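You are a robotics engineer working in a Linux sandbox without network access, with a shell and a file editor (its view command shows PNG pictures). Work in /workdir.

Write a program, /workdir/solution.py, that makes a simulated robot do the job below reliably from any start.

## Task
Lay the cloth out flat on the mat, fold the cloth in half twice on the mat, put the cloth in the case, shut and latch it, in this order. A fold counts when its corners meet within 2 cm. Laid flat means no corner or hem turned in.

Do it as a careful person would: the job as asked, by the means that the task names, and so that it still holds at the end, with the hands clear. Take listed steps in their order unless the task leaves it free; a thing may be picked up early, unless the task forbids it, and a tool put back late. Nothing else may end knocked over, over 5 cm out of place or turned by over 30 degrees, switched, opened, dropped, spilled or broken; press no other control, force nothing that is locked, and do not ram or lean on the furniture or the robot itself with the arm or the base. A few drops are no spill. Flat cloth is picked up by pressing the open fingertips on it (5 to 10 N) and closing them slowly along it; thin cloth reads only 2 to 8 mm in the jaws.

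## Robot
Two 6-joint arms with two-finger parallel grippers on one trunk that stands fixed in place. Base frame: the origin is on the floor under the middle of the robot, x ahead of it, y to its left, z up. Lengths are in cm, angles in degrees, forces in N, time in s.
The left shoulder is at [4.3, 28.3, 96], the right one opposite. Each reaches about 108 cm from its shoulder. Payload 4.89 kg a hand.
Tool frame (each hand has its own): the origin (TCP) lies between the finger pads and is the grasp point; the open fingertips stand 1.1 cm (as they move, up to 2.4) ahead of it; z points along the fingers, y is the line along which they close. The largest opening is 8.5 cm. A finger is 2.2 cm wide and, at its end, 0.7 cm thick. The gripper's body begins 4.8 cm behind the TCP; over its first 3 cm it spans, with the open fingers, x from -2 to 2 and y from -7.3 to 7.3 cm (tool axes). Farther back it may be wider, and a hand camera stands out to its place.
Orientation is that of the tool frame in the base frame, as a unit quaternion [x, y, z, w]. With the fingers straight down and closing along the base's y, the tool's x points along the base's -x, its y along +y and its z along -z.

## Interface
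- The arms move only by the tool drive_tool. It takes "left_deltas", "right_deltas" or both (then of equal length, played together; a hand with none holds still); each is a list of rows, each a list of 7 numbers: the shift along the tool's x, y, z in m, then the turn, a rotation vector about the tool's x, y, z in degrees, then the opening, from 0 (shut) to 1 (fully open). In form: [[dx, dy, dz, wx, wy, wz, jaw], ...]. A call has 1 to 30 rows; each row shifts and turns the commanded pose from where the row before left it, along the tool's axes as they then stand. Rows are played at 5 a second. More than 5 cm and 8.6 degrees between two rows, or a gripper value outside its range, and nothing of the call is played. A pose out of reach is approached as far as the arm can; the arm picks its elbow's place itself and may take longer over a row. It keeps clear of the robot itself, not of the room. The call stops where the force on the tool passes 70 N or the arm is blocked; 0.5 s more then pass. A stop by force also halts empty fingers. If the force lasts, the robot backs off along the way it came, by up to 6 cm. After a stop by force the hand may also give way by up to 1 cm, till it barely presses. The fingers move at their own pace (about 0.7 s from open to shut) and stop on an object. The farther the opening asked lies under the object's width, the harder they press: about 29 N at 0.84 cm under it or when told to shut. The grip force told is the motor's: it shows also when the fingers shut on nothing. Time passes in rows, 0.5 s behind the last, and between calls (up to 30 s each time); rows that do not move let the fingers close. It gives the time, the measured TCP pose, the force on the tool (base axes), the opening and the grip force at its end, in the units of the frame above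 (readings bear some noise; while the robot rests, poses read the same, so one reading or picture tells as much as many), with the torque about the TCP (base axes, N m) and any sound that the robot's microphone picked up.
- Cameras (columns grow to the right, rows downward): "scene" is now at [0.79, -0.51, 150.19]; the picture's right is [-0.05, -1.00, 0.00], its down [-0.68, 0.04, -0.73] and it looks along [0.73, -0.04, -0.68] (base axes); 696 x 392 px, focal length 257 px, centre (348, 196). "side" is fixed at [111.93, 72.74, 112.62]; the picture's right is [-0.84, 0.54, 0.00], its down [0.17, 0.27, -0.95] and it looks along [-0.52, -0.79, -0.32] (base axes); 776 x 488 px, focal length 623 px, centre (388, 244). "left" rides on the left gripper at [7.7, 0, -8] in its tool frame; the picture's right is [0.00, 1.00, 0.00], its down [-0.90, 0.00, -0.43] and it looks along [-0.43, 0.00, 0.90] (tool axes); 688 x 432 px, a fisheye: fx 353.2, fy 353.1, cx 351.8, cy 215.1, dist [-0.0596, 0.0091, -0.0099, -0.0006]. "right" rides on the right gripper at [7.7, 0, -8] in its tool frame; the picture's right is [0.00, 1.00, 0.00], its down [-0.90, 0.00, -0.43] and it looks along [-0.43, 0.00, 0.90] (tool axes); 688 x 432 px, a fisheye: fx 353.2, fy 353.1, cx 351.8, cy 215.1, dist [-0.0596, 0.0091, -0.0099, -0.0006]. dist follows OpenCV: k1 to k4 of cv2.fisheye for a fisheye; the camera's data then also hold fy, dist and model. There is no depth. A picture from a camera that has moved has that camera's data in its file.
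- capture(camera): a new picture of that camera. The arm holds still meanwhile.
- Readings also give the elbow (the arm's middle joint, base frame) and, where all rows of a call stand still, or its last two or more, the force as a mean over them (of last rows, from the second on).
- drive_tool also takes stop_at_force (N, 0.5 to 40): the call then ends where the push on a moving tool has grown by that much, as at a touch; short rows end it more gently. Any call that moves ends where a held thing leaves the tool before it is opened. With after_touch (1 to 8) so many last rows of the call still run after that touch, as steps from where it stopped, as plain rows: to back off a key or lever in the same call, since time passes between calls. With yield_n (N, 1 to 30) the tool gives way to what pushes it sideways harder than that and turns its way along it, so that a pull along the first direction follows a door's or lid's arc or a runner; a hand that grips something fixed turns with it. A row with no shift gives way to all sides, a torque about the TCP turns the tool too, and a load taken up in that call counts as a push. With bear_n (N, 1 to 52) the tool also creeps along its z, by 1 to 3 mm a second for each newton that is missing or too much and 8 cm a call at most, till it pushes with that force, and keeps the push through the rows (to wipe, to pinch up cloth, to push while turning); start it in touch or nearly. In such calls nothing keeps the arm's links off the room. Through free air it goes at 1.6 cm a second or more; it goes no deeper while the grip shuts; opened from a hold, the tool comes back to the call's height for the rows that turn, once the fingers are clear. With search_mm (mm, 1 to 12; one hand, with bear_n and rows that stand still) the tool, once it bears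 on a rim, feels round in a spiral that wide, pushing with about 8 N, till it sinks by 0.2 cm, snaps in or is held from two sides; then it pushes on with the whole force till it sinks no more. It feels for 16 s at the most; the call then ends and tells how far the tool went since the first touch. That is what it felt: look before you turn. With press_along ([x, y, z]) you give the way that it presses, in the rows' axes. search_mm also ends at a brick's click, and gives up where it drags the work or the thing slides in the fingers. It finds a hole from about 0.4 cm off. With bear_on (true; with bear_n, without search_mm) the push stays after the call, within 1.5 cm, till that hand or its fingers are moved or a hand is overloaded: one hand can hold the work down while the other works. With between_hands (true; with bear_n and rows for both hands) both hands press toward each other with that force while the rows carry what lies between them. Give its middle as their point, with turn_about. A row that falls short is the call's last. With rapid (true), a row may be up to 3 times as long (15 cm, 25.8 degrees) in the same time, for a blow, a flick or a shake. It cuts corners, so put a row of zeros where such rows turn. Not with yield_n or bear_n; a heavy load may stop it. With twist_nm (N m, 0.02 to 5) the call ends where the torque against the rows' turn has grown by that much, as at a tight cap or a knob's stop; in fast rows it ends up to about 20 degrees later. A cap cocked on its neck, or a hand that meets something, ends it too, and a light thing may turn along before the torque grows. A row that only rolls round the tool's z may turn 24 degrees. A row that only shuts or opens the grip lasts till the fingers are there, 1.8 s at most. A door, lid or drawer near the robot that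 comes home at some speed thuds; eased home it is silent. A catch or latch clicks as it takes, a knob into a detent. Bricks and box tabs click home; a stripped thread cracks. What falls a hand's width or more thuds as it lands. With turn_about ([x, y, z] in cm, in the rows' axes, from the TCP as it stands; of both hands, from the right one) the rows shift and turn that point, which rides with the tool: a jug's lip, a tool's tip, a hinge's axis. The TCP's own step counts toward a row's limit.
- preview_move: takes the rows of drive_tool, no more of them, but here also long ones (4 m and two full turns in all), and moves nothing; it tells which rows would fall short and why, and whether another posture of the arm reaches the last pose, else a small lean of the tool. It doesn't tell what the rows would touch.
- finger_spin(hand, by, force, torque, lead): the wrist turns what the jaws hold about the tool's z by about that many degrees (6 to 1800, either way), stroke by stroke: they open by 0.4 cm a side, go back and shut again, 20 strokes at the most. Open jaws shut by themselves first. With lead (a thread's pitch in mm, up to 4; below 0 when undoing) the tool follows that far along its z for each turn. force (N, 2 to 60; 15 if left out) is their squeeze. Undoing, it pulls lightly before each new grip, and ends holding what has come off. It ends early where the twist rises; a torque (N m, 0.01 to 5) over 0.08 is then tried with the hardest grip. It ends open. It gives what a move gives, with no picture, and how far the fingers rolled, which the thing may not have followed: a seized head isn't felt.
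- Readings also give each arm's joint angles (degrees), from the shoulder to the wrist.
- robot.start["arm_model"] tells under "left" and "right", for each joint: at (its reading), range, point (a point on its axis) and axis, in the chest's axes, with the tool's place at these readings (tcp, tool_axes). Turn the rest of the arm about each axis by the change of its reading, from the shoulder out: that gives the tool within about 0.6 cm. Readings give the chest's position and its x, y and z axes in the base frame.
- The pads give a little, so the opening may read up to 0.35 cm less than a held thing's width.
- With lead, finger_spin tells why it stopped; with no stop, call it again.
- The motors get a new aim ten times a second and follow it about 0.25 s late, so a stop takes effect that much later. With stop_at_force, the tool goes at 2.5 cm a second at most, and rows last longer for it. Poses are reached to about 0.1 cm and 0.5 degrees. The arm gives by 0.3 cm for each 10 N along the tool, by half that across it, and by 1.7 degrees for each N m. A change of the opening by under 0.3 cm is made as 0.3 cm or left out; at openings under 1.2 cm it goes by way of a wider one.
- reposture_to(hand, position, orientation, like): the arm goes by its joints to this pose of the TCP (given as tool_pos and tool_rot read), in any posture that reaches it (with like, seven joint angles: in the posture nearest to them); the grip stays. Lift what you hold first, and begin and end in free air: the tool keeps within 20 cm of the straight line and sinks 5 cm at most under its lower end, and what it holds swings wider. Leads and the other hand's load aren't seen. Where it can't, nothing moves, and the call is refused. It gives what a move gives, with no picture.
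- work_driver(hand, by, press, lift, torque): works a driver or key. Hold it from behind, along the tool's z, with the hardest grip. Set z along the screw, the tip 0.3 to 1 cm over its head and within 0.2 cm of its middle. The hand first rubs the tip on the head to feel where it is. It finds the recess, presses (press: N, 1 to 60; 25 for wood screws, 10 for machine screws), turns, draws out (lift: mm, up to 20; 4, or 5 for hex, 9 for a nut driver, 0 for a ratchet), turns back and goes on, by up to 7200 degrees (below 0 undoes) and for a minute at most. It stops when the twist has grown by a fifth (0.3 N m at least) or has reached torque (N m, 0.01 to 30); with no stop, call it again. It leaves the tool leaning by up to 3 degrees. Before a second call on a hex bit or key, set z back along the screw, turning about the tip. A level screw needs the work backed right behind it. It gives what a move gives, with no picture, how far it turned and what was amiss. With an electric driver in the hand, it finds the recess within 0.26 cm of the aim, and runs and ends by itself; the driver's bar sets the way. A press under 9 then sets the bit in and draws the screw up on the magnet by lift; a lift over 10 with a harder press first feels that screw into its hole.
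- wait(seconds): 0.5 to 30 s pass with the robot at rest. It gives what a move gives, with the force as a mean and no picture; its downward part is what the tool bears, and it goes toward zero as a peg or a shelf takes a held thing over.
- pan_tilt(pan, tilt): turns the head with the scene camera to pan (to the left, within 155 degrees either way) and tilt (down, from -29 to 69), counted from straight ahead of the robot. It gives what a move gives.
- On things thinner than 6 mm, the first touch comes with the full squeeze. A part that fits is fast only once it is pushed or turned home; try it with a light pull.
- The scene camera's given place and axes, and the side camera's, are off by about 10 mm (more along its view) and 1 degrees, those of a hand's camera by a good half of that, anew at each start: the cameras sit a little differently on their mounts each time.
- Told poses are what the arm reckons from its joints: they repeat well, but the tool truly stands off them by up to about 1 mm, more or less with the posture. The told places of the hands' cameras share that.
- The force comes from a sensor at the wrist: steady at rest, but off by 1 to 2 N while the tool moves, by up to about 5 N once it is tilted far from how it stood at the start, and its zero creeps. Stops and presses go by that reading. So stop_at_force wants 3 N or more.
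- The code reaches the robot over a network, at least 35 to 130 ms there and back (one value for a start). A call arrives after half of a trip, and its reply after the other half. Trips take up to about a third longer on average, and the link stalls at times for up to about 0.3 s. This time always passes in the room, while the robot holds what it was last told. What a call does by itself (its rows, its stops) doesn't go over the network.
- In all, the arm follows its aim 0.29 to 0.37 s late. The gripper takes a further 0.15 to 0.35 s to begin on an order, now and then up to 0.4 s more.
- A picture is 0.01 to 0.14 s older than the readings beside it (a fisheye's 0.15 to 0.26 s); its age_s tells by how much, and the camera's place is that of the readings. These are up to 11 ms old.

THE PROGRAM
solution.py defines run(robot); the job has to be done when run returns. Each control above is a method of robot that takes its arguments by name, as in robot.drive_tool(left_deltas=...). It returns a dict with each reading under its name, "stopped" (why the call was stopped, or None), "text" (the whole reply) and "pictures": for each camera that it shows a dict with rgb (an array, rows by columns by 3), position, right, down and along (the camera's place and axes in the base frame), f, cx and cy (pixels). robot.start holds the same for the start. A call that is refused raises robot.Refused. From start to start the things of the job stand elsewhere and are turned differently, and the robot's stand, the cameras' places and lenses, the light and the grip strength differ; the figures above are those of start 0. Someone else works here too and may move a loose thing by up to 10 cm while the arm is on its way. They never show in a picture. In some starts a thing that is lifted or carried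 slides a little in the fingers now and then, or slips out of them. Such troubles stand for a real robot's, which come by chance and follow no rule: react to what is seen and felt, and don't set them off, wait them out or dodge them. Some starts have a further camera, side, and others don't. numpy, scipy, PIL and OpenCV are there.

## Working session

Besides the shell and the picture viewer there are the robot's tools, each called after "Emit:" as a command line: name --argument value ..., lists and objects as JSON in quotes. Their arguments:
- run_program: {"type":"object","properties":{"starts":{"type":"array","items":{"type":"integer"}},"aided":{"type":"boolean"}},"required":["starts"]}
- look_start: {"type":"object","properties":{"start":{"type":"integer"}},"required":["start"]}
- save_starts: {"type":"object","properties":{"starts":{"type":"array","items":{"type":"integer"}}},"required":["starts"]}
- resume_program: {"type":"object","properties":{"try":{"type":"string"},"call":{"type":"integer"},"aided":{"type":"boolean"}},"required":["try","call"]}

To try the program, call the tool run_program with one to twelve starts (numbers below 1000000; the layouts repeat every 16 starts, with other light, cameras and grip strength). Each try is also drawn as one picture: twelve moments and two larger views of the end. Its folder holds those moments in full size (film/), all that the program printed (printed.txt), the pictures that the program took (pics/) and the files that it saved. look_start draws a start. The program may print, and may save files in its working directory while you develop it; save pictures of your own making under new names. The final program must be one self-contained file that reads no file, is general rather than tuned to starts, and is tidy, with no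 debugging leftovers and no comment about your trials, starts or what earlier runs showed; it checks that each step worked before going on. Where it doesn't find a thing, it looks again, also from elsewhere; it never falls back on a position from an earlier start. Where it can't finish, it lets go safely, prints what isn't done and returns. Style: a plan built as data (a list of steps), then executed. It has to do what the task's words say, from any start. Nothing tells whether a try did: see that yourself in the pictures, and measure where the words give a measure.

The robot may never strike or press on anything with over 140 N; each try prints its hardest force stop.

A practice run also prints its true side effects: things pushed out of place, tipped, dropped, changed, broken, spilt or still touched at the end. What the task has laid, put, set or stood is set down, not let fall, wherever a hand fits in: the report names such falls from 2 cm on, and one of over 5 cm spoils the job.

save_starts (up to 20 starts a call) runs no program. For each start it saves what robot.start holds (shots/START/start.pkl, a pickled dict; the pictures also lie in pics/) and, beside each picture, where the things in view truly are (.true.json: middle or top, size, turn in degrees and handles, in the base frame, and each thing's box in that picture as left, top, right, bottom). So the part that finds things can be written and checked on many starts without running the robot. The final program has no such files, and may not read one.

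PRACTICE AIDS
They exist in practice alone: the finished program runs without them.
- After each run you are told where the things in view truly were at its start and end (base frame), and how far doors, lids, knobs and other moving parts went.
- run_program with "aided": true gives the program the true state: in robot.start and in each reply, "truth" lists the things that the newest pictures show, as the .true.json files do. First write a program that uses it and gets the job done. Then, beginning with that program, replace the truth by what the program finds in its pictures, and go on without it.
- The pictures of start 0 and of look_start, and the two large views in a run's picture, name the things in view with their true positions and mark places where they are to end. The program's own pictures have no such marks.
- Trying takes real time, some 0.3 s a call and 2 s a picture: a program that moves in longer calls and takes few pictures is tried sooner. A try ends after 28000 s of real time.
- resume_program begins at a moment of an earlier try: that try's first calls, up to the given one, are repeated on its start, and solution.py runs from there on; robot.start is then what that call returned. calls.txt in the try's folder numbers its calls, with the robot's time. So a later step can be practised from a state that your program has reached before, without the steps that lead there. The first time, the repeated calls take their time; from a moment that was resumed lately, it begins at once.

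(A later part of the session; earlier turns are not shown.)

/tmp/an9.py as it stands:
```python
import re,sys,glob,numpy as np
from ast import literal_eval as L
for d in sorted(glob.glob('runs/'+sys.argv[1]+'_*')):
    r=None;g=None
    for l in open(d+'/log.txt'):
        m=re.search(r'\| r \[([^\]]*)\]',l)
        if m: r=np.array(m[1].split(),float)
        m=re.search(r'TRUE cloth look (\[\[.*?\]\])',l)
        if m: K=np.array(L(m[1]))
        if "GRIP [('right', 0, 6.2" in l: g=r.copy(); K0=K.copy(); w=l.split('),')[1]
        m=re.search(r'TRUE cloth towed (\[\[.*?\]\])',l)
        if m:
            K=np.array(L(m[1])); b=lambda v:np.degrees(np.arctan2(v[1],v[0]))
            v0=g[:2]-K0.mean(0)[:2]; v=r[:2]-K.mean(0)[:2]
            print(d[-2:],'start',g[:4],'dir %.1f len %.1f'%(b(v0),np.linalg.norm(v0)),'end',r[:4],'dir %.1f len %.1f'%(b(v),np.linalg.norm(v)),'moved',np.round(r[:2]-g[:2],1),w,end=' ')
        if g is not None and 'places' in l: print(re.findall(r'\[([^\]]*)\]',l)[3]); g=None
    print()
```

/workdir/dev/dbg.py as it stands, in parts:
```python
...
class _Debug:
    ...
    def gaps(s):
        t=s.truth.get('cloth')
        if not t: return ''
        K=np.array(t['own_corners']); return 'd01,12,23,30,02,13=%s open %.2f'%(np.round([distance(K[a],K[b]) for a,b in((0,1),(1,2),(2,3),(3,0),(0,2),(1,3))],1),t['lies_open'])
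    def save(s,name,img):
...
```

```bash
cd /workdir; python3 /tmp/an5.py 097 | sed 's/ f?//g; s/\/45//g' | cut -c1-520; grep "SPREAD\|folded?" runs/097*/log.txt | sed 's/runs\/097_start//; s/\/log.txt//; s/d01,12,23,30,02,13=//'; python3 /tmp/an9.py 097 | grep . | paste - - | cut -c1-150
```

```text
65 
   @128 lay the cloth out flat: <0.25> | l2:.2 <0.37> L24.0 r0:.2 S24.7 <0.40> !!a hand did not get through (fell short)!! 
   @252 lay the cloth out flat: <0.23> | l0:.25 <0.32> L24.9 r2:.2 S27.7 !!the cloth slipped out of the fingers!! 
   @360 lay the cloth out flat: <0.25> | l1:.95 l1/0:.4 l1/-45:.28 <0.35> L24.9 r2:.0* r2/0:.25 S25.3 <0.42> l3:.2 S19.4 <0.60> | FACE[0.15, 0.2] S23.1 <0.97> | FACE[0.15, 0.2] S23.1 <0.97> | FACE[0.15, 0.2] S23.9 <0.99> | <0.98> | FACE[0.15, 0.15] S24.3 <0.99> 
   @816 fold the cloth once: l3:.25(13) 
   @873 fold the cloth again: FACE[0.25, 0.25] <0.26> 
   @924 put the cloth in the case: r3:.15(17) FACE[0.25] !!the cloth has come unfolded in the case!! 
   @1021 lay the cloth out flat: <0.27> | r3:.2(8) <0.25> | l3:.28
66 
   @133 lay the cloth out flat: <0.25> | l2:.39 l2/0:.33 l2/-45:.27(5) <0.43> L26.3 r0:.21 S29.7 <0.39> l1:.27 S19.0 <0.74> | FACE[0.15, 0.15] S20.5 <1.00> | <1.00> | FACE[0.15, 0.15] S25.0 <1.00> 
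   @462 fold the cloth once: l3:.21(14) 
   @516 fold the cloth again: FACE[0.21, 0.24] <0.27> !!the corners do not meet on the mat!! 
   @575 lay the cloth out flat: | l3:.15 <0.57> L28.6 r1:.24 S28.0 <0.42> l0:.27 S19.6 <0.59> | l2:.21 <0.39> L22.0 l1:.27(5) <0.43> L24.5 r3:.15 S28.2 <0.51> l0:.21 S19.1 <0.95> | FACE[0.15, 0.15] S23.8 <0.98> 
   @927 fold the cloth once: l1:.21(14) 
   @980 fold the cloth again: FACE[0.21, 0.21] <0.27> 
   @1031 put the cloth in the case: r3:.15(15) FACE[0.24]
67 
   @126 lay the cloth out flat: <0.32> | l2:.2 <0.36> L31.7 r0:.13* r3/0:.17 S35.0 <0.65> l3:.36 l3/0:.0* l3/-45:.23 S25.0 <0.73> | FACE[0.17, 0.17] S23.9 <0.99> | FACE[0.17, 0.17] S23.7 <0.99> 
   @464 fold the cloth once: l2/-45:.2(14) 
   @518 fold the cloth again: FACE[0.2, 0.2] <0.27> !!the corners do not meet on the mat!! 
   @577 lay the cloth out flat: | l1:.79(12) l1/0:.33(11) l1/-45:.2(9) <0.39> L23.1 l0:.0* l0/0:.2 <0.39> L26.0 r2:.17 S28.1 <0.44> l1:.0* l1/0:.13* l1/-45:.0* l1:.03* !!the fingers did not get hold of the cloth!! 
   @889 lay the cloth out flat: <0.26> | l1:.17 <0.37> L21.2 l2:.13* l2/0:.17 <0.31> L24.9 r0:.26 S22.2 <0.28> <0.30> | l0:.07* l0/0:.23
68 
   @128 lay the cloth out flat: <0.25> | l2:.2 <0.44> L32.7 r0:.2 S32.9 <0.44> l1:.17 S21.8 <0.83> | FACE[0.17, 0.17] S24.1 <0.98> 
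   @315 fold the cloth once: l1:.2(14) 
   @374 fold the cloth again: FACE[0.2, 0.2] <0.26> 
   @425 put the cloth in the case: r3:.17(18) FACE[0.25] !!the cloth has come unfolded in the case!! 
   @518 lay the cloth out flat: <0.28> | r3:.17(9) <0.30> | l1:.45(6) l1/0:.64(7) l1/-45:.28(5) <0.21> L10.3 l0:.36 l1/0:.31 l0/-45:.32 <0.32> L28.9 r2:.2 S31.7 <0.38> l1:.2 S19.3 <0.72> | FACE[0.2, 0.17] S23.9 <0.94> | FACE[0.2, 0.17] S23.5 <0.93> | FACE[0.2, 0.17] S24.4 <0.95> | FACE[0.17, 0.17] S23.5 <0.98> 
   @1076 fold the cloth once: l0:.2(13)
69 
   @128 lay the cloth out flat: <0.30> | l2:.19 <0.34> L24.6 r0:.19 S25.4 <0.42> l3:.19 S22.4 <0.65> | FACE[0.15, 0.19] S23.0 <0.98> | <1.00> | FACE[0.15, 0.15] S24.3 <1.00> 
   @421 fold the cloth once: l2:.19(14) !!the fingers did not take the cloth by its ver!! 
   @464 lay the cloth out flat: <0.88> | FACE[0.15, 0.15] S23.5 <0.97> | FACE[0.15, 0.15] S23.5 <0.99> 
   @596 fold the cloth once: l3:.23(14) !!the fingers did not take the cloth by its ver!! 
   @640 lay the cloth out flat: <0.88> | FACE[0.19, 0.15] S23.8 <0.99> 
   @724 fold the cloth once: l3:.19(14) !!the fingers did not take the cloth by its ver!! 
   @775 lay the cloth out flat: <0.89> | FACE[0.15, 0.15] S23.9 <1.00> 
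   @844 fold the cloth once: l2:.19(14) 
   @902 fold the cloth again: FACE[0.23, 0.15] FACE[0.23, 0.19] <0.28> !!the corners do not meet on the mat!! 
   @969 lay the cloth out flat: | l1:.15(11) <0.38> L25.6 r3:.15 S24.8 <0.53> <0.56> | l2:.0*
70 
   @127 lay the cloth out flat: <0.36> | l0:.31 l1/0:.17 <0.32> L16.8 l2:.07* l2/0:.17 <0.47> L33.4 r0:.17 S34.9 <0.51> l1:.24 S22.2 <0.78> | FACE[0.17, 0.17] S23.3 <0.97> | FACE[0.17, 0.17] S23.1 <1.00> | FACE[0.17, 0.17] S24.2 <1.00> 
   @589 fold the cloth once: l2:.19(14) 
   @647 fold the cloth again: FACE[0.24, 0.17] FACE[0.19, 0.19] <0.27> !!the corners do not meet on the mat!! 
   @716 lay the cloth out flat: | l3:.24(10) <0.27> L13.7 l0:.24(8) <0.33> L21.8 l2:.17 <0.51> L33.0 r1:.19 S33.1 <0.49> l2:.19 S19.3 <0.85> | FACE[0.17, 0.17] S23.7 <0.98> | <1.00> 
   @1017 fold the cloth once: l3:.19(14) !!a hand did not get through (stopped in row 9 !! 
   @1056 lay the cloth out flat: <0.29> | l2:.31
71 
   @131 lay the cloth out flat: <0.27> | l2:.2 <0.33> L17.7 l1:.33 l1/0:.17 <0.55> L29.8 r3:.26 S29.0 <0.47> !!a hand did not get through (fell short)!! 
   @317 lay the cloth out flat: <0.21> | l1:.23 <0.35> L19.2 l2:.26 <0.40> L18.9 l0:.36 l1/0:.2 <0.45> L22.6 r3:.2 S26.9 <0.45> <0.47> | l0:.33(6) l0/0:.26(5) <0.39> L26.5 r2:.0* r2/0:.23 S28.5 <0.48> l3:.36 l1/0:.07* l3/-45:.23 S22.5 <0.77> | FACE[0.17, 0.17] !!a hand did not get through (fell short)!! 
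   @831 lay the cloth out flat: !!a hand did not get through (stopped in row 17!! 
   @848 lay the cloth out flat: <0.28> | l1:.33 l1/0:.23 <0.26> L22.5 l0:.23 <0.46> L26.6 r2:.2 S29.5 <0.56> l1:.26 S21.4 <0.75> |
73 
   @130 lay the cloth out flat: <0.24> | l2:.23 <0.34> L19.5 l0:.23 <0.36> L27.5 r2:.2 S26.3 <0.45> l1:.2 S16.3 <0.67> | l1:.47 l1/0:.2 <0.30> L21.6 l3:.2 <0.40> L27.0 r1:.2 S27.5 <0.41> l0:.2 S18.7 <0.83> | FACE[0.16, 0.16] S23.1 <0.97> | FACE[0.16, 0.16] S23.1 <0.99> | FACE[0.16, 0.16] S24.2 <1.00> 
   @733 fold the cloth once: l3:.2(14) 
   @788 fold the cloth again: FACE[0.2, 0.2] <0.27> !!the corners do not meet on the mat!! 
   @850 lay the cloth out flat: | l3:.2(10) <0.43> L30.2 r0:.12* r0/0:.16 S30.5 <0.58> l1:.2 S18.5 <0.90> | <0.91> | FACE[0.16, 0.16] S23.8 <0.98> 
   @1088 fold the cloth once:
74 
   @129 lay the cloth out flat: <0.25> | l3:.25 <0.21> L13.1 l2:.19 <0.45> L33.1 r2:.19 S33.8 <0.35> l3:.28 l3/0:.0* l3/-45:.25 S21.0 <0.76> | FACE[0.15, 0.15] S23.5 <0.99> 
   @453 fold the cloth once: l0/-45:.19(13) 
   @514 fold the cloth again: FACE[0.25, 0.25] <0.28> !!the corners do not meet on the mat!! 
   @574 lay the cloth out flat: | l1:.25(10) <0.35> L25.8 r2:.19 S22.9 <0.55> l3:.19 !!a hand did not get through (stopped in row 15!! 
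   @680 lay the cloth out flat: <0.24> | l3:.19 <0.46> L30.9 r1:.25 S33.0 <0.41> l2:.12* l2/0:.15 S24.8 <0.95> | FACE[0.15, 0.15] S23.9 <0.97> | FACE[0.15, 0.15] S24.2 <0.99> 
   @952 fold the cloth once: l0/0:.19(14) 
   @1012 fold the cloth again: FACE[0.25, 0.25] <0.27> 
   @1063 put the cloth in the case: r1/0:.15(18)
76 
   @126 lay the cloth out flat: <0.34> | l3:.27 <0.43> L27.7 r1:.21 S28.3 <0.46> l0:.21 S16.6 <0.45> | l1:.33 l1/0:.39 l1/-45:.0* l1:.21 <0.51> L31.6 r3:.21 S30.3 <0.38> l0:.24 S19.5 <0.65> | FACE[0.21, 0.15] S16.9 <0.87> | <0.88> | FACE[0.21, 0.15] S19.0 <0.98> | <1.00> | FACE[0.15, 0.15] S24.6 <1.00> | <0.99> | FACE[0.15, 0.21] S24.4 <1.00> | <1.00> | FACE[0.15, 0.21] S24.2 <1.00> 
   @861 fold the cloth once: l0:.21(14) !!the fingers did not take the cloth by its ver!! 
   @911 lay the cloth out flat: <0.90> | FACE[0.15, 0.21] S24.3 <1.00> 
   @965 fold the cloth once: l0:.24(14) !!the fingers did not take the cloth by its ver!! 
   @1016 lay the cloth out flat: <0.90> | FACE[0.21, 0.21] S24.0 <1.00> 
   @1069 fold the cloth once: l0:.21(14)
78 
   @121 lay the cloth out flat: <0.25> | l2:.2 <0.38> L26.0 r0:.2 S29.6 <0.45> l3:.43 l3/0:.2 S22.7 <0.74> | FACE[0.16, 0.16] S23.1 <0.98> | FACE[0.2, 0.16] S23.5 <0.99> | FACE[0.16, 0.16] S24.5 <1.00> 
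   @492 fold the cloth once: l2/0:.2(14) 
   @544 fold the cloth again: FACE[0.23, 0.23] <0.27> 
   @593 put the cloth in the case: r2/0:.23(17) FACE[0.23] !!the cloth does not lie in the case!! 
   @687 lay the cloth out flat: <0.31> | r3/0:.16(8) <0.19> | l0:.52(7) l0/0:.23(5) <0.15> L8.5 l3:.29(5) <0.30> L17.1 l2:.2 <0.32> L24.2 r1:.16 S22.6 <0.80> <0.79> | FACE[0.16, 0.16] S23.3 <0.99> 
   @994 fold the cloth once: l2:.2(13) 
   @1050 fold the cloth again: FACE[0.2, 0.16] FACE[0.2, 0.29]
79 
   @129 lay the cloth out flat: <0.26> | l0:.15 <0.55> L34.9 r2:.19 S34.7 <0.49> l1:.19 S20.4 <0.83> | FACE[0.15, 0.15] S24.0 <1.00> 
   @332 fold the cloth once: l3:.19(14) 
   @389 fold the cloth again: FACE[0.19, 0.19] <0.26> 
   @440 put the cloth in the case: r3:.15(18) FACE[0.23] 
   @527 lay the cloth out flat: <0.28> | r3:.19(9) <0.35> | l1:.27 <0.39> L27.3 r3:.08* r3/0:.08* r3/-45:.15 S29.6 <0.40> l2:.27 S24.2 <0.43> | l1:.27 <0.37> L25.7 r3:.15 S29.3 <0.48> l0:.0* l0/0:.19 S23.2 <0.81> | FACE[0.15, 0.15] S24.0 <0.98> | <0.98> | FACE[0.15, 0.91] !!the fingers did not get hold of the hem!! 
   @1096 lay the cloth out flat:
parity 0 turn 0 10 miss 0 thick 1
parity 0 turn 45 54 miss 11 thick 6
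parity 1 turn 0 15 miss 5 thick 3
parity 1 turn 45 53 miss 5 thick 8
65:[432 924s] folded? [ 0.51  0.52  0.68 -0.25] gaps [0.2  0.38 0.23 0.34] out 0.2 area 0.268
65:[432 924s] SPREAD 1.16 [1.5 0.2 1.3 2.  1.4 1.5] open 0.26
65:[477 1017s] folded? [ 2.87  0.97 -0.2  -0.69] gaps [0.75 1.37 0.59 0.38] out 0.28 area 0.272
66:[274 567s] folded? [0.35 0.28 0.89 0.36] gaps [0.29 0.21 0.17 0.54] out 0.22 area 0.271
66:[274 567s] SPREAD 1.83 [0.7 0.7 1.8 1.4 1.3 1.5] open 0.27
66:[484 1031s] folded? [0.79 0.72 0.65 0.35] gaps [0.34 0.3  0.33 0.21] out 0.13 area 0.278
66:[484 1031s] SPREAD 1.28 [0.7 0.8 2.6 2.5 0.5 2.8] open 0.27
67:[274 569s] folded? [0.51 0.39 0.83 0.62] gaps [0.35 0.52 0.19 0.61] out 0.21 area 0.276
67:[274 569s] SPREAD 2.02 [1.2 1.5 0.7 0.5 0.5 1.7] open 0.27
68:[211 425s] folded? [ 0.44  0.64  0.68 -0.22] gaps [0.18 0.25 0.49 0.18] out 0.34 area 0.269
68:[211 425s] SPREAD 0.96 [0.9 0.6 1.1 0.3 0.8 1.1] open 0.26
68:[257 514s] folded? [ 1.17  0.21  0.86 -0.15] gaps [0.34 1.01 0.34 0.11] out 0.15 area 0.272
68:[257 514s] SPREAD 2.51 [0.9 0.4 1.8 0.7 1.1 1.6] open 0.28
69:[496 961s] folded? [1.14 1.12 0.11 0.82] gaps [1.13 0.02 0.87 1.37] out 0.91 area 0.283
69:[496 961s] SPREAD 2.75 [5.  4.  1.9 1.7 1.7 3.7] open 0.28
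70:[348 708s] folded? [-0.19  0.05  1.1   1.53] gaps [0.51 0.4  0.39 1.32] out 0.33 area 0.274
70:[348 708s] SPREAD 3.53 [4.2 2.  2.4 4.1 2.6 1. ] open 0.27
73:[389 841s] folded? [0.52 0.34 0.96 0.9 ] gaps [0.18 0.42 0.22 0.8 ] out 0.22 area 0.28
73:[389 841s] SPREAD 2.46 [0.8 1.6 0.5 1.5 1.1 2. ] open 0.27
74:[268 565s] folded? [0.9  0.41 0.74 1.27] gaps [0.5  0.38 0.24 0.95] out 0.25 area 0.285
74:[268 565s] SPREAD 2.74 [0.5 1.4 0.6 1.7 1.1 1.9] open 0.28
74:[503 1063s] folded? [0.43 0.58 0.8  0.04] gaps [0.07 0.29 0.31 0.26] out 0.24 area 0.273
74:[503 1063s] SPREAD 1.25 [1.4 0.4 0.9 0.7 1.3 1. ] open 0.27
78:[305 593s] folded? [ 0.25  0.47  0.16 -0.16] gaps [0.37 0.47 0.11 0.21] out 0.22 area 0.261
78:[305 593s] SPREAD 0.77 [0.2 0.3 0.2 0.5 0.3 0.4] open 0.27
79:[219 440s] folded? [ 0.26  0.6   0.41 -0.14] gaps [0.19 0.23 0.28 0.18] out 0.24 area 0.266
79:[219 440s] SPREAD 0.87 [0.5 0.2 0.8 0.6 0.3 0.7] open 0.26
79:[264 527s] folded? [ 1.25  0.24  1.06 -0.19] gaps [0.27 0.67 0.49 0.03] out 0.23 area 0.275
79:[264 527s] SPREAD 2.11 [2.  1.3 1.1 0.2 1.  2. ] open 0.28
65 start [80.5  1.6 75.  47.6] dir 48.0 len 17.6 end [ 56.5  21.1  83.8 136.5] dir 136.4 len 17.6 moved [-24.   19.5]  0.15, True)]	 1.19
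66 start [80.1  2.  75.  43.9] dir 43.2 len 17.4 end [ 56.6  21.9  83.7 135.8] dir 128.7 len 17.2 moved [-23.5  19.9]  0.15, True)]	 3.4
68 start [80.8  1.2 75.1 47. ] dir 47.3 len 17.9 end [ 56.4  21.1  83.7 136.4] dir 134.5 len 17.7 moved [-24.4  19.9]  0.17, True)]	 1.8
78 start [80.   2.  75.2 46.2] dir 47.1 len 17.6 end [ 56.2  21.2  83.9 136.6] dir 138.9 len 17.7 moved [-23.8  19.2]  0.23, True)]	 1.11
79 start [79.7  1.4 75.1 47.8] dir 48.2 len 17.9 end [ 56.5  20.1  83.8 136.1] dir 138.4 len 17.3 moved [-23.2  18.7]  0.15, True)]	 1.7
```

```bash
cd /workdir; ls dev; wc -l dev/p*.py; cat dev/p8_fold.py
```

```text
base.py
build.py
dbg.py
e30.py
e31.py
e32.py
e33.py
e34.py
e35.py
e36.py
e37.py
e38.py
e39.py
e40.py
e41.py
e42.py
e43.py
e44.py
e45.py
e46.py
e47.py
e48.py
e49.py
e50.py
e51.py
e52.py
e53.py
e54.py
e55.py
e56.py
e57.py
e58.py
lib.py
lint.py
mont.py
off.py
old
p1_geometry.py
p2_motion.py
p3_vision.py
p4_survey.py
p5_shape.py
p6_grips.py
p7_spread.py
p8_fold.py
p9_case.py
rows.py
x_common.py
  188 dev/p1_geometry.py
  102 dev/p2_motion.py
  360 dev/p3_vision.py
  132 dev/p4_survey.py
  163 dev/p5_shape.py
  270 dev/p6_grips.py
  167 dev/p7_spread.py
  230 dev/p8_fold.py
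  233 dev/p9_case.py
 1845 total
# ---------------------------------------------------------------- folding and stowing

CREASE_INSET = 2.0             # from the cloth's side to the finger that pinches its middle line
PINCH_HELD = 1.85              # how much of each half a pinch takes into the jaws
END_INSET = 1.9                # from the strip's side to the finger that takes its end
STACK_HELD = 2.0               # how much of the folded cloth is in the jaws on its way to the case
TOW_LENGTH = 11.0              # from the towed corner to the point about which the folded cloth swings
TOW_ANGLE = 50.0               # how far off its diagonal it is pulled while it is to turn
TOW_BEYOND = 1.6               # how far over the table's edge the towing fingers go


def fold_over(job, held, width):
    """Hang the cloth by the edge that is held, trail half of it onto the mat, and lay that edge on the free one."""
    mat, span, hem, y = job.mat, hand_span(job), near_line(job), middle_line(job) - 4
    far = hem + job.side - 1.5
    hang_abreast(job, (hem + 3, y, job.side + 1, 0), span)
    carry(job, abreast(job, [(hem - 4, y, job.side + 0.5, -15)], span), 10)
    DBG.photo(job); DBG.cloth("hanging"); DBG.log("hand z", job.hands.pose("left")[2])  #DBG
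    carry(job, abreast(job, [(hem - 3, y, job.side - 1.5, -20), (hem + 9, y, job.side - 6, -20), (far - 5, y, 8, 0),
                             (far, y, 5, 0)], span), 10)
    carry(job, abreast(job, [(hem + 19, y, 8.5, 0), (hem + 13, y, 9.5, 8)], span), 9)

    views = job.eyes.look(*HANDS)
    lower = Shape(job, views, Grid(mat.place(hem, y), (14, 44), 0.1))
    ends = lower.quad()[[0, 3]]
    DBG.cloth("half laid"); DBG.log("ends", ends.ravel(), [job.hands.pose(h)[:3] for h in HANDS]); DBG.top("hemboth", lower.grid, mat.z + 0.2, views, ends)  #DBG
    if abs(distance(*ends) - width) > 2.2:
        raise Trouble("the free edge does not lie straight")
    along, middle = unit(ends[0] - ends[1]), ends.mean(axis=0)
    inward = -across(along)
    dragged = job.side - 1.2 - (far - mat.local(ends)[:, 0])     #DBG
    carry(job, {hand: [hem_pose(job, hand, middle + SIDE[hand] * span / 2 * along + (held[hand] + back) * inward,
                                height, lean, span, inward)
                       for back, height, lean in ((5, 6.5, 38), (1.1, 3.5, 48), (-0.1, 1.5, 50))] for hand in HANDS}, 7)
    DBG.cloth("over"); DBG.log("hands", [job.hands.pose(h)[:3] for h in HANDS])  #DBG
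    slip_off(job, -inward, *HANDS)
    DBG.photo(job); DBG.cloth("laid"); DBG.log("held", np.round(list(held.values()), 2), dragged)  #DBG
    job.shape = look_at_cloth(job, middle + job.side / 4 * inward)


def halves(job, view_shape, point, ahead, length):
    """How far the cloth reaches from a point toward the near and the far hem, each about so far away."""
    return np.array([way @ (view_shape.edge_near(point + length * way, -way) - point) for way in (-ahead, ahead)])


def pinch_middle(job, shape):
    """Pinch the flat cloth at both ends of its middle line, so that both halves are equally long."""
    corners = shape.corners()
    ends = {"left": corners[:2].mean(axis=0), "right": corners[2:].mean(axis=0)}
    along = unit(ends["left"] - ends["right"])
    ahead = -across(along)

    def grips_at(points):
        return {hand: Grip(job, hand, point, ahead, facing=-90) for hand, point in points.items()}

    points = {hand: end - SIDE[hand] * CREASE_INSET * along for hand, end in ends.items()}
    for hand, close in look_closely(job, grips_at(points), 36).items():
        outward = SIDE[hand] * along
        point = close.edge_near(ends[hand], -outward) - CREASE_INSET * outward
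        near, far = halves(job, close, point, ahead, job.side / 2)
        DBG.log("  halves", hand, round(near, 2), round(far, 2), point - points[hand]); DBG.top("middle", close.grid, job.mat.z, close.views, [point])  #DBG
        points[hand] = point + (far - near) / 2 * ahead
    grips = grips_at(points)
    close_grips(job, grips)
    DBG.cloth("pinched")  #DBG
    unequal = []
    for hand, view in zip(HANDS, job.eyes.look(*HANDS)):
        point = job.hands.pose(hand)[:2]
        close = Shape(job, [view], Grid(point, 36, 0.1))
        DBG.top("pinched", close.grid, job.mat.z, close.views, [point])  #DBG
        try: DBG.log("  halves after", hand, point, [halves(job, close, point + k * along, ahead, job.side / 2 - 2.3) for k in (0, 1.5)])  #DBG
        except Trouble as t: DBG.log(t)  #DBG
        unequal.append(np.ptp(halves(job, close, point + 1.5 * along, ahead, job.side / 2 - 2.3)))
    if min(map(job.hands.thickness, HANDS)) < 0.175 or max(unequal) > 0.65 + 0.04 * job.setbacks:
        put_back(job, grips)
        raise Trouble("the fingers did not take the cloth by its very middle")


def by_crease(job, *stations):
    """Routes for both hands on the crease, through stations (x, y, height, turn) over the mat."""
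    span = hand_span(job)
    routes = {hand: [] for hand in HANDS}
    for x, y, height, turn in stations:
        line = heading(job.mat.yaw + 90 + turn)
        steps = {hand: pose(job.mat.place(x, y) + SIDE[hand] * span / 2 * line, job.mat.z + height, job.mat.yaw - 90 + turn)
                 for hand in HANDS}
        leans = [job.hands.arm[hand].within_reach(step, line) - step for hand, step in steps.items()]
        for hand in HANDS:
            routes[hand].append(steps[hand] + sum(leans))    # leaning alike keeps the wrists apart
    return routes


def fold_first(job):
    """Lift the cloth by its middle line, so that it hangs in half, and trail it onto the mat."""
    shape = current_shape(job)
    pinch_middle(job, shape)
    (x, y), hem, drop = job.mat.local(shape.middle), near_line(job), job.side / 2 - PINCH_HELD
    line = middle_line(job) / 3
    carry(job, by_crease(job, (x, y, drop + 2, 0)), 8)
    DBG.cloth("lifted"); DBG.photo(job)  #DBG
    carry(job, by_crease(job, (hem - 5, line, drop + 1.5, 0)), 10)
    DBG.cloth("before comb"); DBG.photo(job)  #DBG
    carry(job, by_crease(job, (hem - 4.5, line, drop - 0.1, 0), (hem + 2, line, drop - 1.3, 0), (hem + 8, line, drop - 5, 0),
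                         (hem + 13, line, 3, 0), (hem + 16, line, 0.8, 0)), 7)
    job.hands.wait(1.5)
    DBG.cloth("fold 1"); DBG.photo(job)  #DBG
    turn_strip(job)


def turn_strip(job):
    """Lift the strip by its crease, turn it end on, and draw that end over the table's edge."""
    hands, drop = job.hands, job.side / 2 - PINCH_HELD
    x, y = job.mat.local((hands.pose("left") + hands.pose("right"))[:2] / 2)
    inner, outer = job.brink + 0.7 + job.side / 2, job.brink - OVERHANG + 0.3 + job.side / 2
    line = middle_line(job) + job.side / 4 - PINCH_HELD
    lifted, hanging = np.array([x - 2, y, drop + 2, 0]), np.array([inner, line - drop - 8, drop + 1.5, 90])
    carry(job, by_crease(job, (x, y, 5, 0), lifted), 8)
    DBG.cloth("lifted"); DBG.photo(job)  #DBG
    carry(job, by_crease(job, *np.linspace(lifted, hanging, 7)[1:]), 10)
    DBG.cloth("turned"); DBG.photo(job)  #DBG
    carry(job, by_crease(job, (inner, line - drop - 3, drop - 1.3, 90), (inner, line - 7, 3, 90), (inner, line - 4, 0.8, 90)), 7)
    DBG.cloth("down"); DBG.photo(job)  #DBG
    carry(job, by_crease(job, (outer, line, 0.8, 90)), 5)
    DBG.cloth("drawn")  #DBG
    hands.go(by_crease(job, (outer, line + 1.2, 1.0, 90)), 3, dict.fromkeys(HANDS, 3.0))
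    hands.go(by_crease(job, (outer, line + 4, 1.6, 90), (outer, line + 4.5, 8, 90)), 6)
    DBG.cloth("released"); DBG.photo(job)  #DBG
    job.rise(*HANDS)


def fold_second(job):
    """Fold the strip's near end onto the far one."""
    places = {hand: middle_line(job) + SIDE[hand] * (job.side / 4 - END_INSET) for hand in HANDS}
    job.rest("right")
    job.travel({hand: at_height(route[0], job.mat.z + 12) for hand, route in at_brink(job, places, (7, 2, 5)).items()})
    places, overhangs = view_overhang(job, places, END_INSET)
    if not any(grip_overhang(job, places, 0.175) for _ in range(2)):
        raise Trouble("the fingers did not get hold of both layers")
    fold_over(job, {hand: overhang - UNHELD for hand, overhang in overhangs.items()}, job.side / 2)
    DBG.store("folded", job, job.shape.views)  #DBG
    if corner_spread(job, job.shape, 3) > 1.6 or job.mat.overhang(job.shape.contour).max() > 0:
        raise Trouble("the corners do not meet on the mat")


def tow_to_brink(job, shape):
    """Tow the folded cloth round by its closed corner, till its first crease juts over the table's edge.

    It follows the hand like a trailer, and no layer shifts.  Give the y of that crease's middle.
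    """
    hands, mat = job.hands, job.mat
    corners = shape.corners()
    inward = unit(corners[3] - corners[1])

    def straddle(corner):
        return {"right": Grip(job, "right", corner + 1.5 * inward, across(inward), 6.2, facing=45)}

    close = look_closely(job, straddle(corners[1]))["right"]
    if close.gaps(corners[1:2])[0] > 1.8 or close.tip_near(corners[1], 3.0) is None:
        raise Trouble("the cloth is no longer where it was")
    grips = straddle(corners[1])
    if not close_grips(job, grips):
        put_back(job, grips)
        raise Trouble("the fingers did not get hold of the corner")
    point, route = grips["right"].point, []
    yaws, turn = np.linspace(grips["right"].yaw, mat.yaw + 140, 9, retstep=True)
    for yaw in yaws[1:]:
        point = point + heading(yaw - turn / 2 + TOW_ANGLE) * np.radians(turn) * TOW_LENGTH / heading(TOW_ANGLE)[1]
        route.append(pose(point, mat.z + 0.6, yaw))
    x, y = mat.local(point)
    beyond = x - job.brink + TOW_BEYOND
    route.append(pose(mat.place(x - beyond, y + beyond), mat.z + 0.6, mat.yaw + 136))
    carry(job, {"right": route}, 6)
    hands.play({"right": [hands.pose("right")] * 4}, {"right": [1.5, 3, 4.5, 6]})
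    hands.go({"right": shifted(hands.pose("right"), z=9)})
    DBG.cloth("towed"); DBG.photo(job)  #DBG
    return y + beyond + 1.1 - job.side / 4


def take_stack(job, y):
    """Take all layers of the folded cloth by the crease that juts over the table's edge, and let it hang."""
    places = {"right": y}
    job.hands.go({"right": at_height(at_brink(job, places, (7, 2, 5))["right"][0], job.mat.z + 10)})
    places, _ = view_overhang(job, places, job.side / 4)
    if not any(grip_overhang(job, places) for _ in range(2)):
        raise Trouble("the fingers did not get hold of the folded cloth")
    ahead = heading(job.mat.yaw)
    carry(job, {"right": [pose(job.mat.place(job.brink + x, places["right"]), job.mat.z + height, job.mat.yaw + 90, lean * ahead)
                          for x, height, lean in ((2, 6, 42), (7, 11, 15), (10, 16, 0))]}, 8)
    DBG.cloth("hanging"); DBG.photo(job)  #DBG


def lay_in_case(job):
    """Trail the hanging cloth over the far wall into the case, and wipe the held edge down."""
    hands = job.hands

    def inside(back, height, lean=0.0):
        tail = heading(job.case.yaw - 90)
        return pose(job.case.centre + back * tail, job.case.z + 0.4 + height, wrap(job.case.yaw - 180), lean * tail)

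    start = STACK_HELD + 0.6 - job.side / 4
    carry(job, {"right": [at_height(hands.pose("right"), job.safe_z - 6), at_height(inside(12, 0), job.safe_z - 6)]})
    if not case_is_in_place(job):
        find_case(job)
        carry(job, {"right": [at_height(inside(12, 0), job.safe_z)]})
    carry(job, {"right": [inside(12, 14.5, 5), inside(start + 6.5, 8.5, 15)]}, 7)
    DBG.photo(job); DBG.cloth("over the wall")  #DBG
    carry(job, {"right": [inside(start + 2, 5, 18), inside(start, 1.3, 14)]}, 6)
    DBG.photo(job); DBG.cloth("set down")  #DBG
    hands.go({"right": inside(start - 0.5, 1.5, 9)}, 3, {"right": 1.6})
    hands.go({"right": [inside(start - 1.5, 1.8, 0), inside(start - 1.5, 9)]}, 5)
    DBG.photo(job)  #DBG


def stow_cloth(job):
    """Put the folded cloth in the case."""
    shape = current_shape(job)
    job.rest("left")
    find_case(job)
    take_stack(job, tow_to_brink(job, shape))
    lay_in_case(job)
    case, views = job.case, []
    for turn in (180, 90):
        job.travel({"right": job.view_pose(case.centre, 30, wrap(case.yaw - turn))}, {"right": FULL_OPENING})
        views += job.eyes.look("right")
    shape = Shape(job, views, Grid(case.centre, 30, 0.12), case.z + 0.6)
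    DBG.cloth("stowed"); DBG.store("stowed", job, views); DBG.top("stowed", shape.grid, case.z + .6, shape.views, [], [case.box_corners()[[0, 2, 6, 4]]])  #DBG
    if shape.area < 0.15 * job.side ** 2 or outside_hull(shape.contour, case.box_corners()[:, :2]).max() > 0.5:
        raise Trouble("the cloth does not lie in the case")
    if corner_spread(job, shape, 1) > 2.5:
        raise Trouble("the cloth has come unfolded in the case")
```

```bash
cd /workdir; cat dev/p1_geometry.py dev/p2_motion.py
```

```text
"""Spread a cloth on the mat, fold it twice, put it in the case, shut and latch the case.

Lengths are in cm and angles in degrees, in the robot's base frame.  A hand's pose is the
vector (x, y, z, yaw, lean_x, lean_y): the place of the shut fingertips, the way from the
hand camera to the fingers (they close across it), and how far the fingers lean from straight down.
"""
from dataclasses import dataclass, replace

import cv2
import numpy as np
from scipy.optimize import least_squares
from scipy.spatial.transform import Rotation

HANDS = ("left", "right")
SIDE = {"left": 1, "right": -1}
OTHER = {"left": "right", "right": "left"}
FULL_OPENING = 8.5
FINGER = 0.7                   # a fingertip's thickness
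TIP = 2.5                      # shut fingertips ahead of the TCP
ROW_TIME = 0.2
TABLE_GUESS = 74.0             # only for the first look; the height is then felt


class Trouble(Exception):
    """A step did not come out as it should, and has to be tried again."""


# ---------------------------------------------------------------- geometry

def unit(vector):
    vector = np.asarray(vector, float)
    return vector / max(np.linalg.norm(vector), 1e-9)


def heading(angle):
    return np.array([np.cos(np.radians(angle)), np.sin(np.radians(angle))])


def bearing(vector):
    return float(np.degrees(np.arctan2(vector[1], vector[0])))


def wrap(angle, period=360.0):
    return (angle + period / 2) % period - period / 2


def across(vector):
    """The vector turned a quarter turn to the left."""
    return np.array([-vector[1], vector[0]])


def distance(a, b):
    return float(np.linalg.norm(np.asarray(a) - np.asarray(b)))


def pose(xy, z, yaw=0.0, lean=(0.0, 0.0)):
    return np.array([xy[0], xy[1], z, yaw, lean[0], lean[1]], float)


def shifted(hand_pose, x=0.0, y=0.0, z=0.0):
    return hand_pose + np.array([x, y, z, 0, 0, 0])


def at_height(hand_pose, z):
    return shifted(hand_pose, z=z - hand_pose[2])


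def tip_retreat(opening):
    """How far the open fingertips stand behind the shut ones."""
    return 1.4 * (opening / FULL_OPENING) ** 2.3


def lean_matrix(lean):
    return Rotation.from_rotvec([lean[1], -lean[0], 0], degrees=True).as_matrix()


def tool_frame(hand_pose):
    """TCP and tool axes of a pose."""
    c, s = heading(hand_pose[3])
    axes = lean_matrix(hand_pose[4:]) @ np.array([[-c, -s, 0], [-s, c, 0], [0, 0, -1]])
    return hand_pose[:3] - TIP * axes[:, 2], axes


def pose_of(tcp, axes):
    along = axes[:, 2]
    lean = unit(along[:2]) * np.degrees(np.arccos(np.clip(-along[2], -1, 1)))
    upright = lean_matrix(lean).T @ axes
    tip = tcp + TIP * along
    return pose(tip, tip[2], bearing(-upright[:, 0]), lean)


def edge_pose(tip, inward, along, lean, slant=0.0, opening=0.0, roll=0.0):
    """Jaws round a free edge with the lower fingertip at a point; they lean inward and slant along the edge."""
    c, s = heading(lean)
    down, up, along = np.append(s * inward, -c), np.append(c * inward, s), np.append(along, 0)
    c, s = heading(slant)
    z, x = c * down + s * along, s * down - c * along
    c, s = heading(roll)
    up, x = c * up + s * x, c * x - s * up
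    return pose_of(tip + opening / 2 * up + (tip_retreat(opening) - TIP) * z, np.column_stack([x, np.cross(z, x), z]))


def segment_distances(points, a, b):
    share = np.clip((points - a) @ (b - a) / max((b - a) @ (b - a), 1e-9), 0, 1)
    return np.linalg.norm(points - a - share[:, None] * (b - a), axis=1)


def outside_hull(points, corners):
    """How far each point lies outside the corners' convex hull (negative inside)."""
    hull = corners[cv2.convexHull(corners.astype(np.float32), returnPoints=False)[:, 0]]
    edges = np.roll(hull, -1, axis=0) - hull
    normals = np.column_stack([edges[:, 1], -edges[:, 0]])
    normals /= np.maximum(np.linalg.norm(normals, axis=1, keepdims=True), 1e-9)
    return (points @ normals.T - (hull * normals).sum(axis=1)).max(axis=1)


class Arm:
    """Reach and bulk of one arm, worked out from the robot's own model."""

    def __init__(self, hand, start):
        model = start["arm_model"][hand]
        point, axis = np.array(model["point"]), np.array(model["axis"])
        self.side = SIDE[hand]
        self.base = point[0] + start["chest position"]
        self.upper = np.linalg.norm(np.cross(point[3] - point[1], axis[1]))
        self.fore = np.linalg.norm(np.cross(point[4] - point[3], axis[1]))
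        self.offset = abs((point[5] - point[0]) @ axis[1])
        self.wrist = abs((point[6] - point[5]) @ axis[5])
        self.tool = abs((model["tcp"] - point[5]) @ axis[6])

    def joints(self, hand_pose):
        """The arm's heading, and the crossing points of its last three axes."""
        tcp, axes = tool_frame(hand_pose)
        last = tcp - self.tool * axes[:, 2]
        out = (last - self.base)[:2]
        turn = bearing(out) + self.side * np.degrees(np.arcsin(self.offset / np.linalg.norm(out)))
        lateral = np.append(across(heading(turn)), 0)
        middle = last - self.wrist * unit(np.cross(axes[:, 2], lateral))
        return turn, middle + self.side * self.offset * lateral, middle, last

    def slack(self, hand_pose):
        """How much farther the arm could stretch."""
        return self.upper + self.fore - distance(self.joints(hand_pose)[1], self.base)

    def can_roll(self, hand_pose):
        return abs(hand_pose[3] - self.joints(hand_pose)[0]) < 160 and abs(hand_pose[3]) < 176

    def can_follow(self, route):
        return all(self.slack(step) > 2.0 and self.can_roll(step) for step in route)

    def within_reach(self, hand_pose, way=None):
        """The pose, leant just enough to be reached: outward, or along the given way."""
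        outward = unit(hand_pose[:2] - self.base[:2])
        way = outward if way is None else way * np.sign(way @ outward or 1)
        leant = hand_pose.copy()
        for _ in range(55):
            if self.slack(leant) > 2.0:
                break
            leant[4:] += way
        return leant

    def drawn_in(self, hand_pose):
        """The pose, moved toward the shoulder just enough to be reached as it is."""
        step = unit(self.base[:2] - hand_pose[:2])
        while self.slack(hand_pose) <= 2.0:
            hand_pose = shifted(hand_pose, *step)
        return hand_pose

    def clearance(self, hand_pose, points):
        """Least gap between the points and the arm, from the elbow to the gripper's body."""
        _, first, middle, last = self.joints(hand_pose)
        tcp, axes = tool_frame(hand_pose)
        span = min(distance(first, self.base), self.upper + self.fore - 0.01)
        line = unit(first - self.base)
        part = (span ** 2 + self.upper ** 2 - self.fore ** 2) / (2 * span)
        upward = unit(np.array([0, 0, 1]) - line[2] * line)
        elbow = self.base + part * line + np.sqrt(self.upper ** 2 - part ** 2) * upward
        capsules = [
            (elbow, first, 4.5),
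            (first + 2.5 * unit(first - middle), middle, 4.3),
            (middle + 2.5 * unit(middle - last), last, 4.3),
            (last - 2.5 * axes[:, 2], tcp - 12 * axes[:, 2], 4.3),
            (tcp + axes @ (0, -4, -7.5), tcp + axes @ (0, 4, -7.5), 2.8),
            (tcp + axes @ (4, 0, -12), tcp + axes @ (8.5, 0, -9.5), 2.8),
        ]
        return min(segment_distances(points, a, b).min() - radius for a, b, radius in capsules)


# ---------------------------------------------------------------- motion

class Hands:
    """Both hands: their latest readings and their moves."""

    def __init__(self, robot):
        self.robot = robot
        self.reading = robot.start
        self.arm = {hand: Arm(hand, robot.start) for hand in HANDS}
        self.opening = {hand: min(self.width(hand), FULL_OPENING) for hand in HANDS}
        self.empty = dict.fromkeys(HANDS, 0.0)     # what the jaws read when shut on nothing

    def frame(self, hand):
        return (np.array(self.reading[hand + "_tool_pos"], float),
                Rotation.from_quat(self.reading[hand + "_tool_rot"]).as_matrix())

    def pose(self, hand):
        return pose_of(*self.frame(hand))

    def width(self, hand):
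        return self.reading[hand + "_width"]

    def force(self, hand):
        return np.array(self.reading.get(hand + "_mean force", self.reading[hand + "_ft_force"]))

    def thickness(self, hand):
        return self.width(hand) - self.empty[hand]

    def holds(self, hand):
        return self.opening[hand] == 0 and self.thickness(hand) > 0.055

    def busy(self):
        return [hand for hand in HANDS if self.holds(hand)]

    def heard(self, sound):
        return any(line.startswith("heard") and sound in line for line in self.reading["text"].splitlines())

    def wait(self, seconds=0.5):
        self.reading = self.robot.wait(seconds=seconds)

    def play(self, tracks, openings=None, **options):
        """Drive the hands through equally long lists of poses; tell why that stopped, if it did."""
        rows = {}
        for hand, track in tracks.items():
            widths = np.broadcast_to((openings or self.opening).get(hand, self.opening[hand]), len(track))
            tcp, axes = self.frame(hand)
            rows[hand] = []
            for step, width in zip(track, widths):
                new_tcp, new_axes = tool_frame(step)
                turn = Rotation.from_matrix(axes.T @ new_axes).as_rotvec(degrees=True)
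                row = [*(axes.T @ (new_tcp - tcp) / 100), *turn, width / FULL_OPENING]
                rows[hand].append([float(value) for value in row])
                tcp, axes = new_tcp, new_axes
            self.opening[hand] = float(widths[-1])
        for first in range(0, len(track), 30):
            deltas = {hand + "_deltas": part[first:first + 30] for hand, part in rows.items()}
            self.reading = self.robot.drive_tool(**deltas, **options)
            DBG.drive(self, options)  #DBG
            if self.reading["stopped"]:
                return self.reading["stopped"]
        return None

    def trace(self, routes, speed=18.0, openings=None, **options):
        """Move smoothly from where the hands are through their routes (as many poses each)."""
        knots = {hand: np.array([self.pose(hand), *route]) for hand, route in routes.items()}
        legs = 1e-3
        for route in knots.values():
            steps = np.diff(route, axis=0)
            turn = np.abs(steps[:, 3]) + np.linalg.norm(steps[:, 4:], axis=1)
            legs = np.maximum(legs, np.maximum(np.linalg.norm(steps[:, :3], axis=1) / speed, turn / 36))
        times = np.concatenate([[0], np.cumsum(legs)])
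        count = int(np.ceil(times[-1] / ROW_TIME))
        pace = np.array([0.35, 0.7] + [1] * (count - 2) + [0.7, 0.35] if count > 2 else [1] * count)
        moments = np.cumsum(pace) / pace.sum() * times[-1]
        tracks = {hand: np.column_stack([np.interp(moments, times, column) for column in route.T])
                  for hand, route in knots.items()}
        return self.play(tracks, openings, **options)

    def go(self, routes, speed=18.0, openings=None):
        """Move through free air, leaning where the reach needs it, and make sure of arriving."""
        routes = {hand: [self.arm[hand].within_reach(step) for step in np.atleast_2d(route)]
                  for hand, route in routes.items()}
        for _ in range(2):
            stopped = self.trace(routes, speed, openings)
            if stopped and "left the tool" in stopped and not any(map(self.holds, routes)):
                continue
            routes = {hand: route[-1:] for hand, route in routes.items()}
            short = max(distance(self.pose(hand)[:3], route[0][:3]) for hand, route in routes.items())
            if stopped or not 0.8 < short < 4:
                break
        if stopped or short > 1.5:
            raise Trouble(f"a hand did not get through ({stopped or 'fell short'})")

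    def set_opening(self, openings):
        self.play({hand: [self.pose(hand)] for hand in openings}, openings)

    def touch(self, targets, force=4.0, speed=2.5):
        """Creep toward the targets until something is felt; tell whether it was."""
        routes = {hand: [target] for hand, target in targets.items()}
        return self.trace(routes, speed, stop_at_force=force) is not None
```

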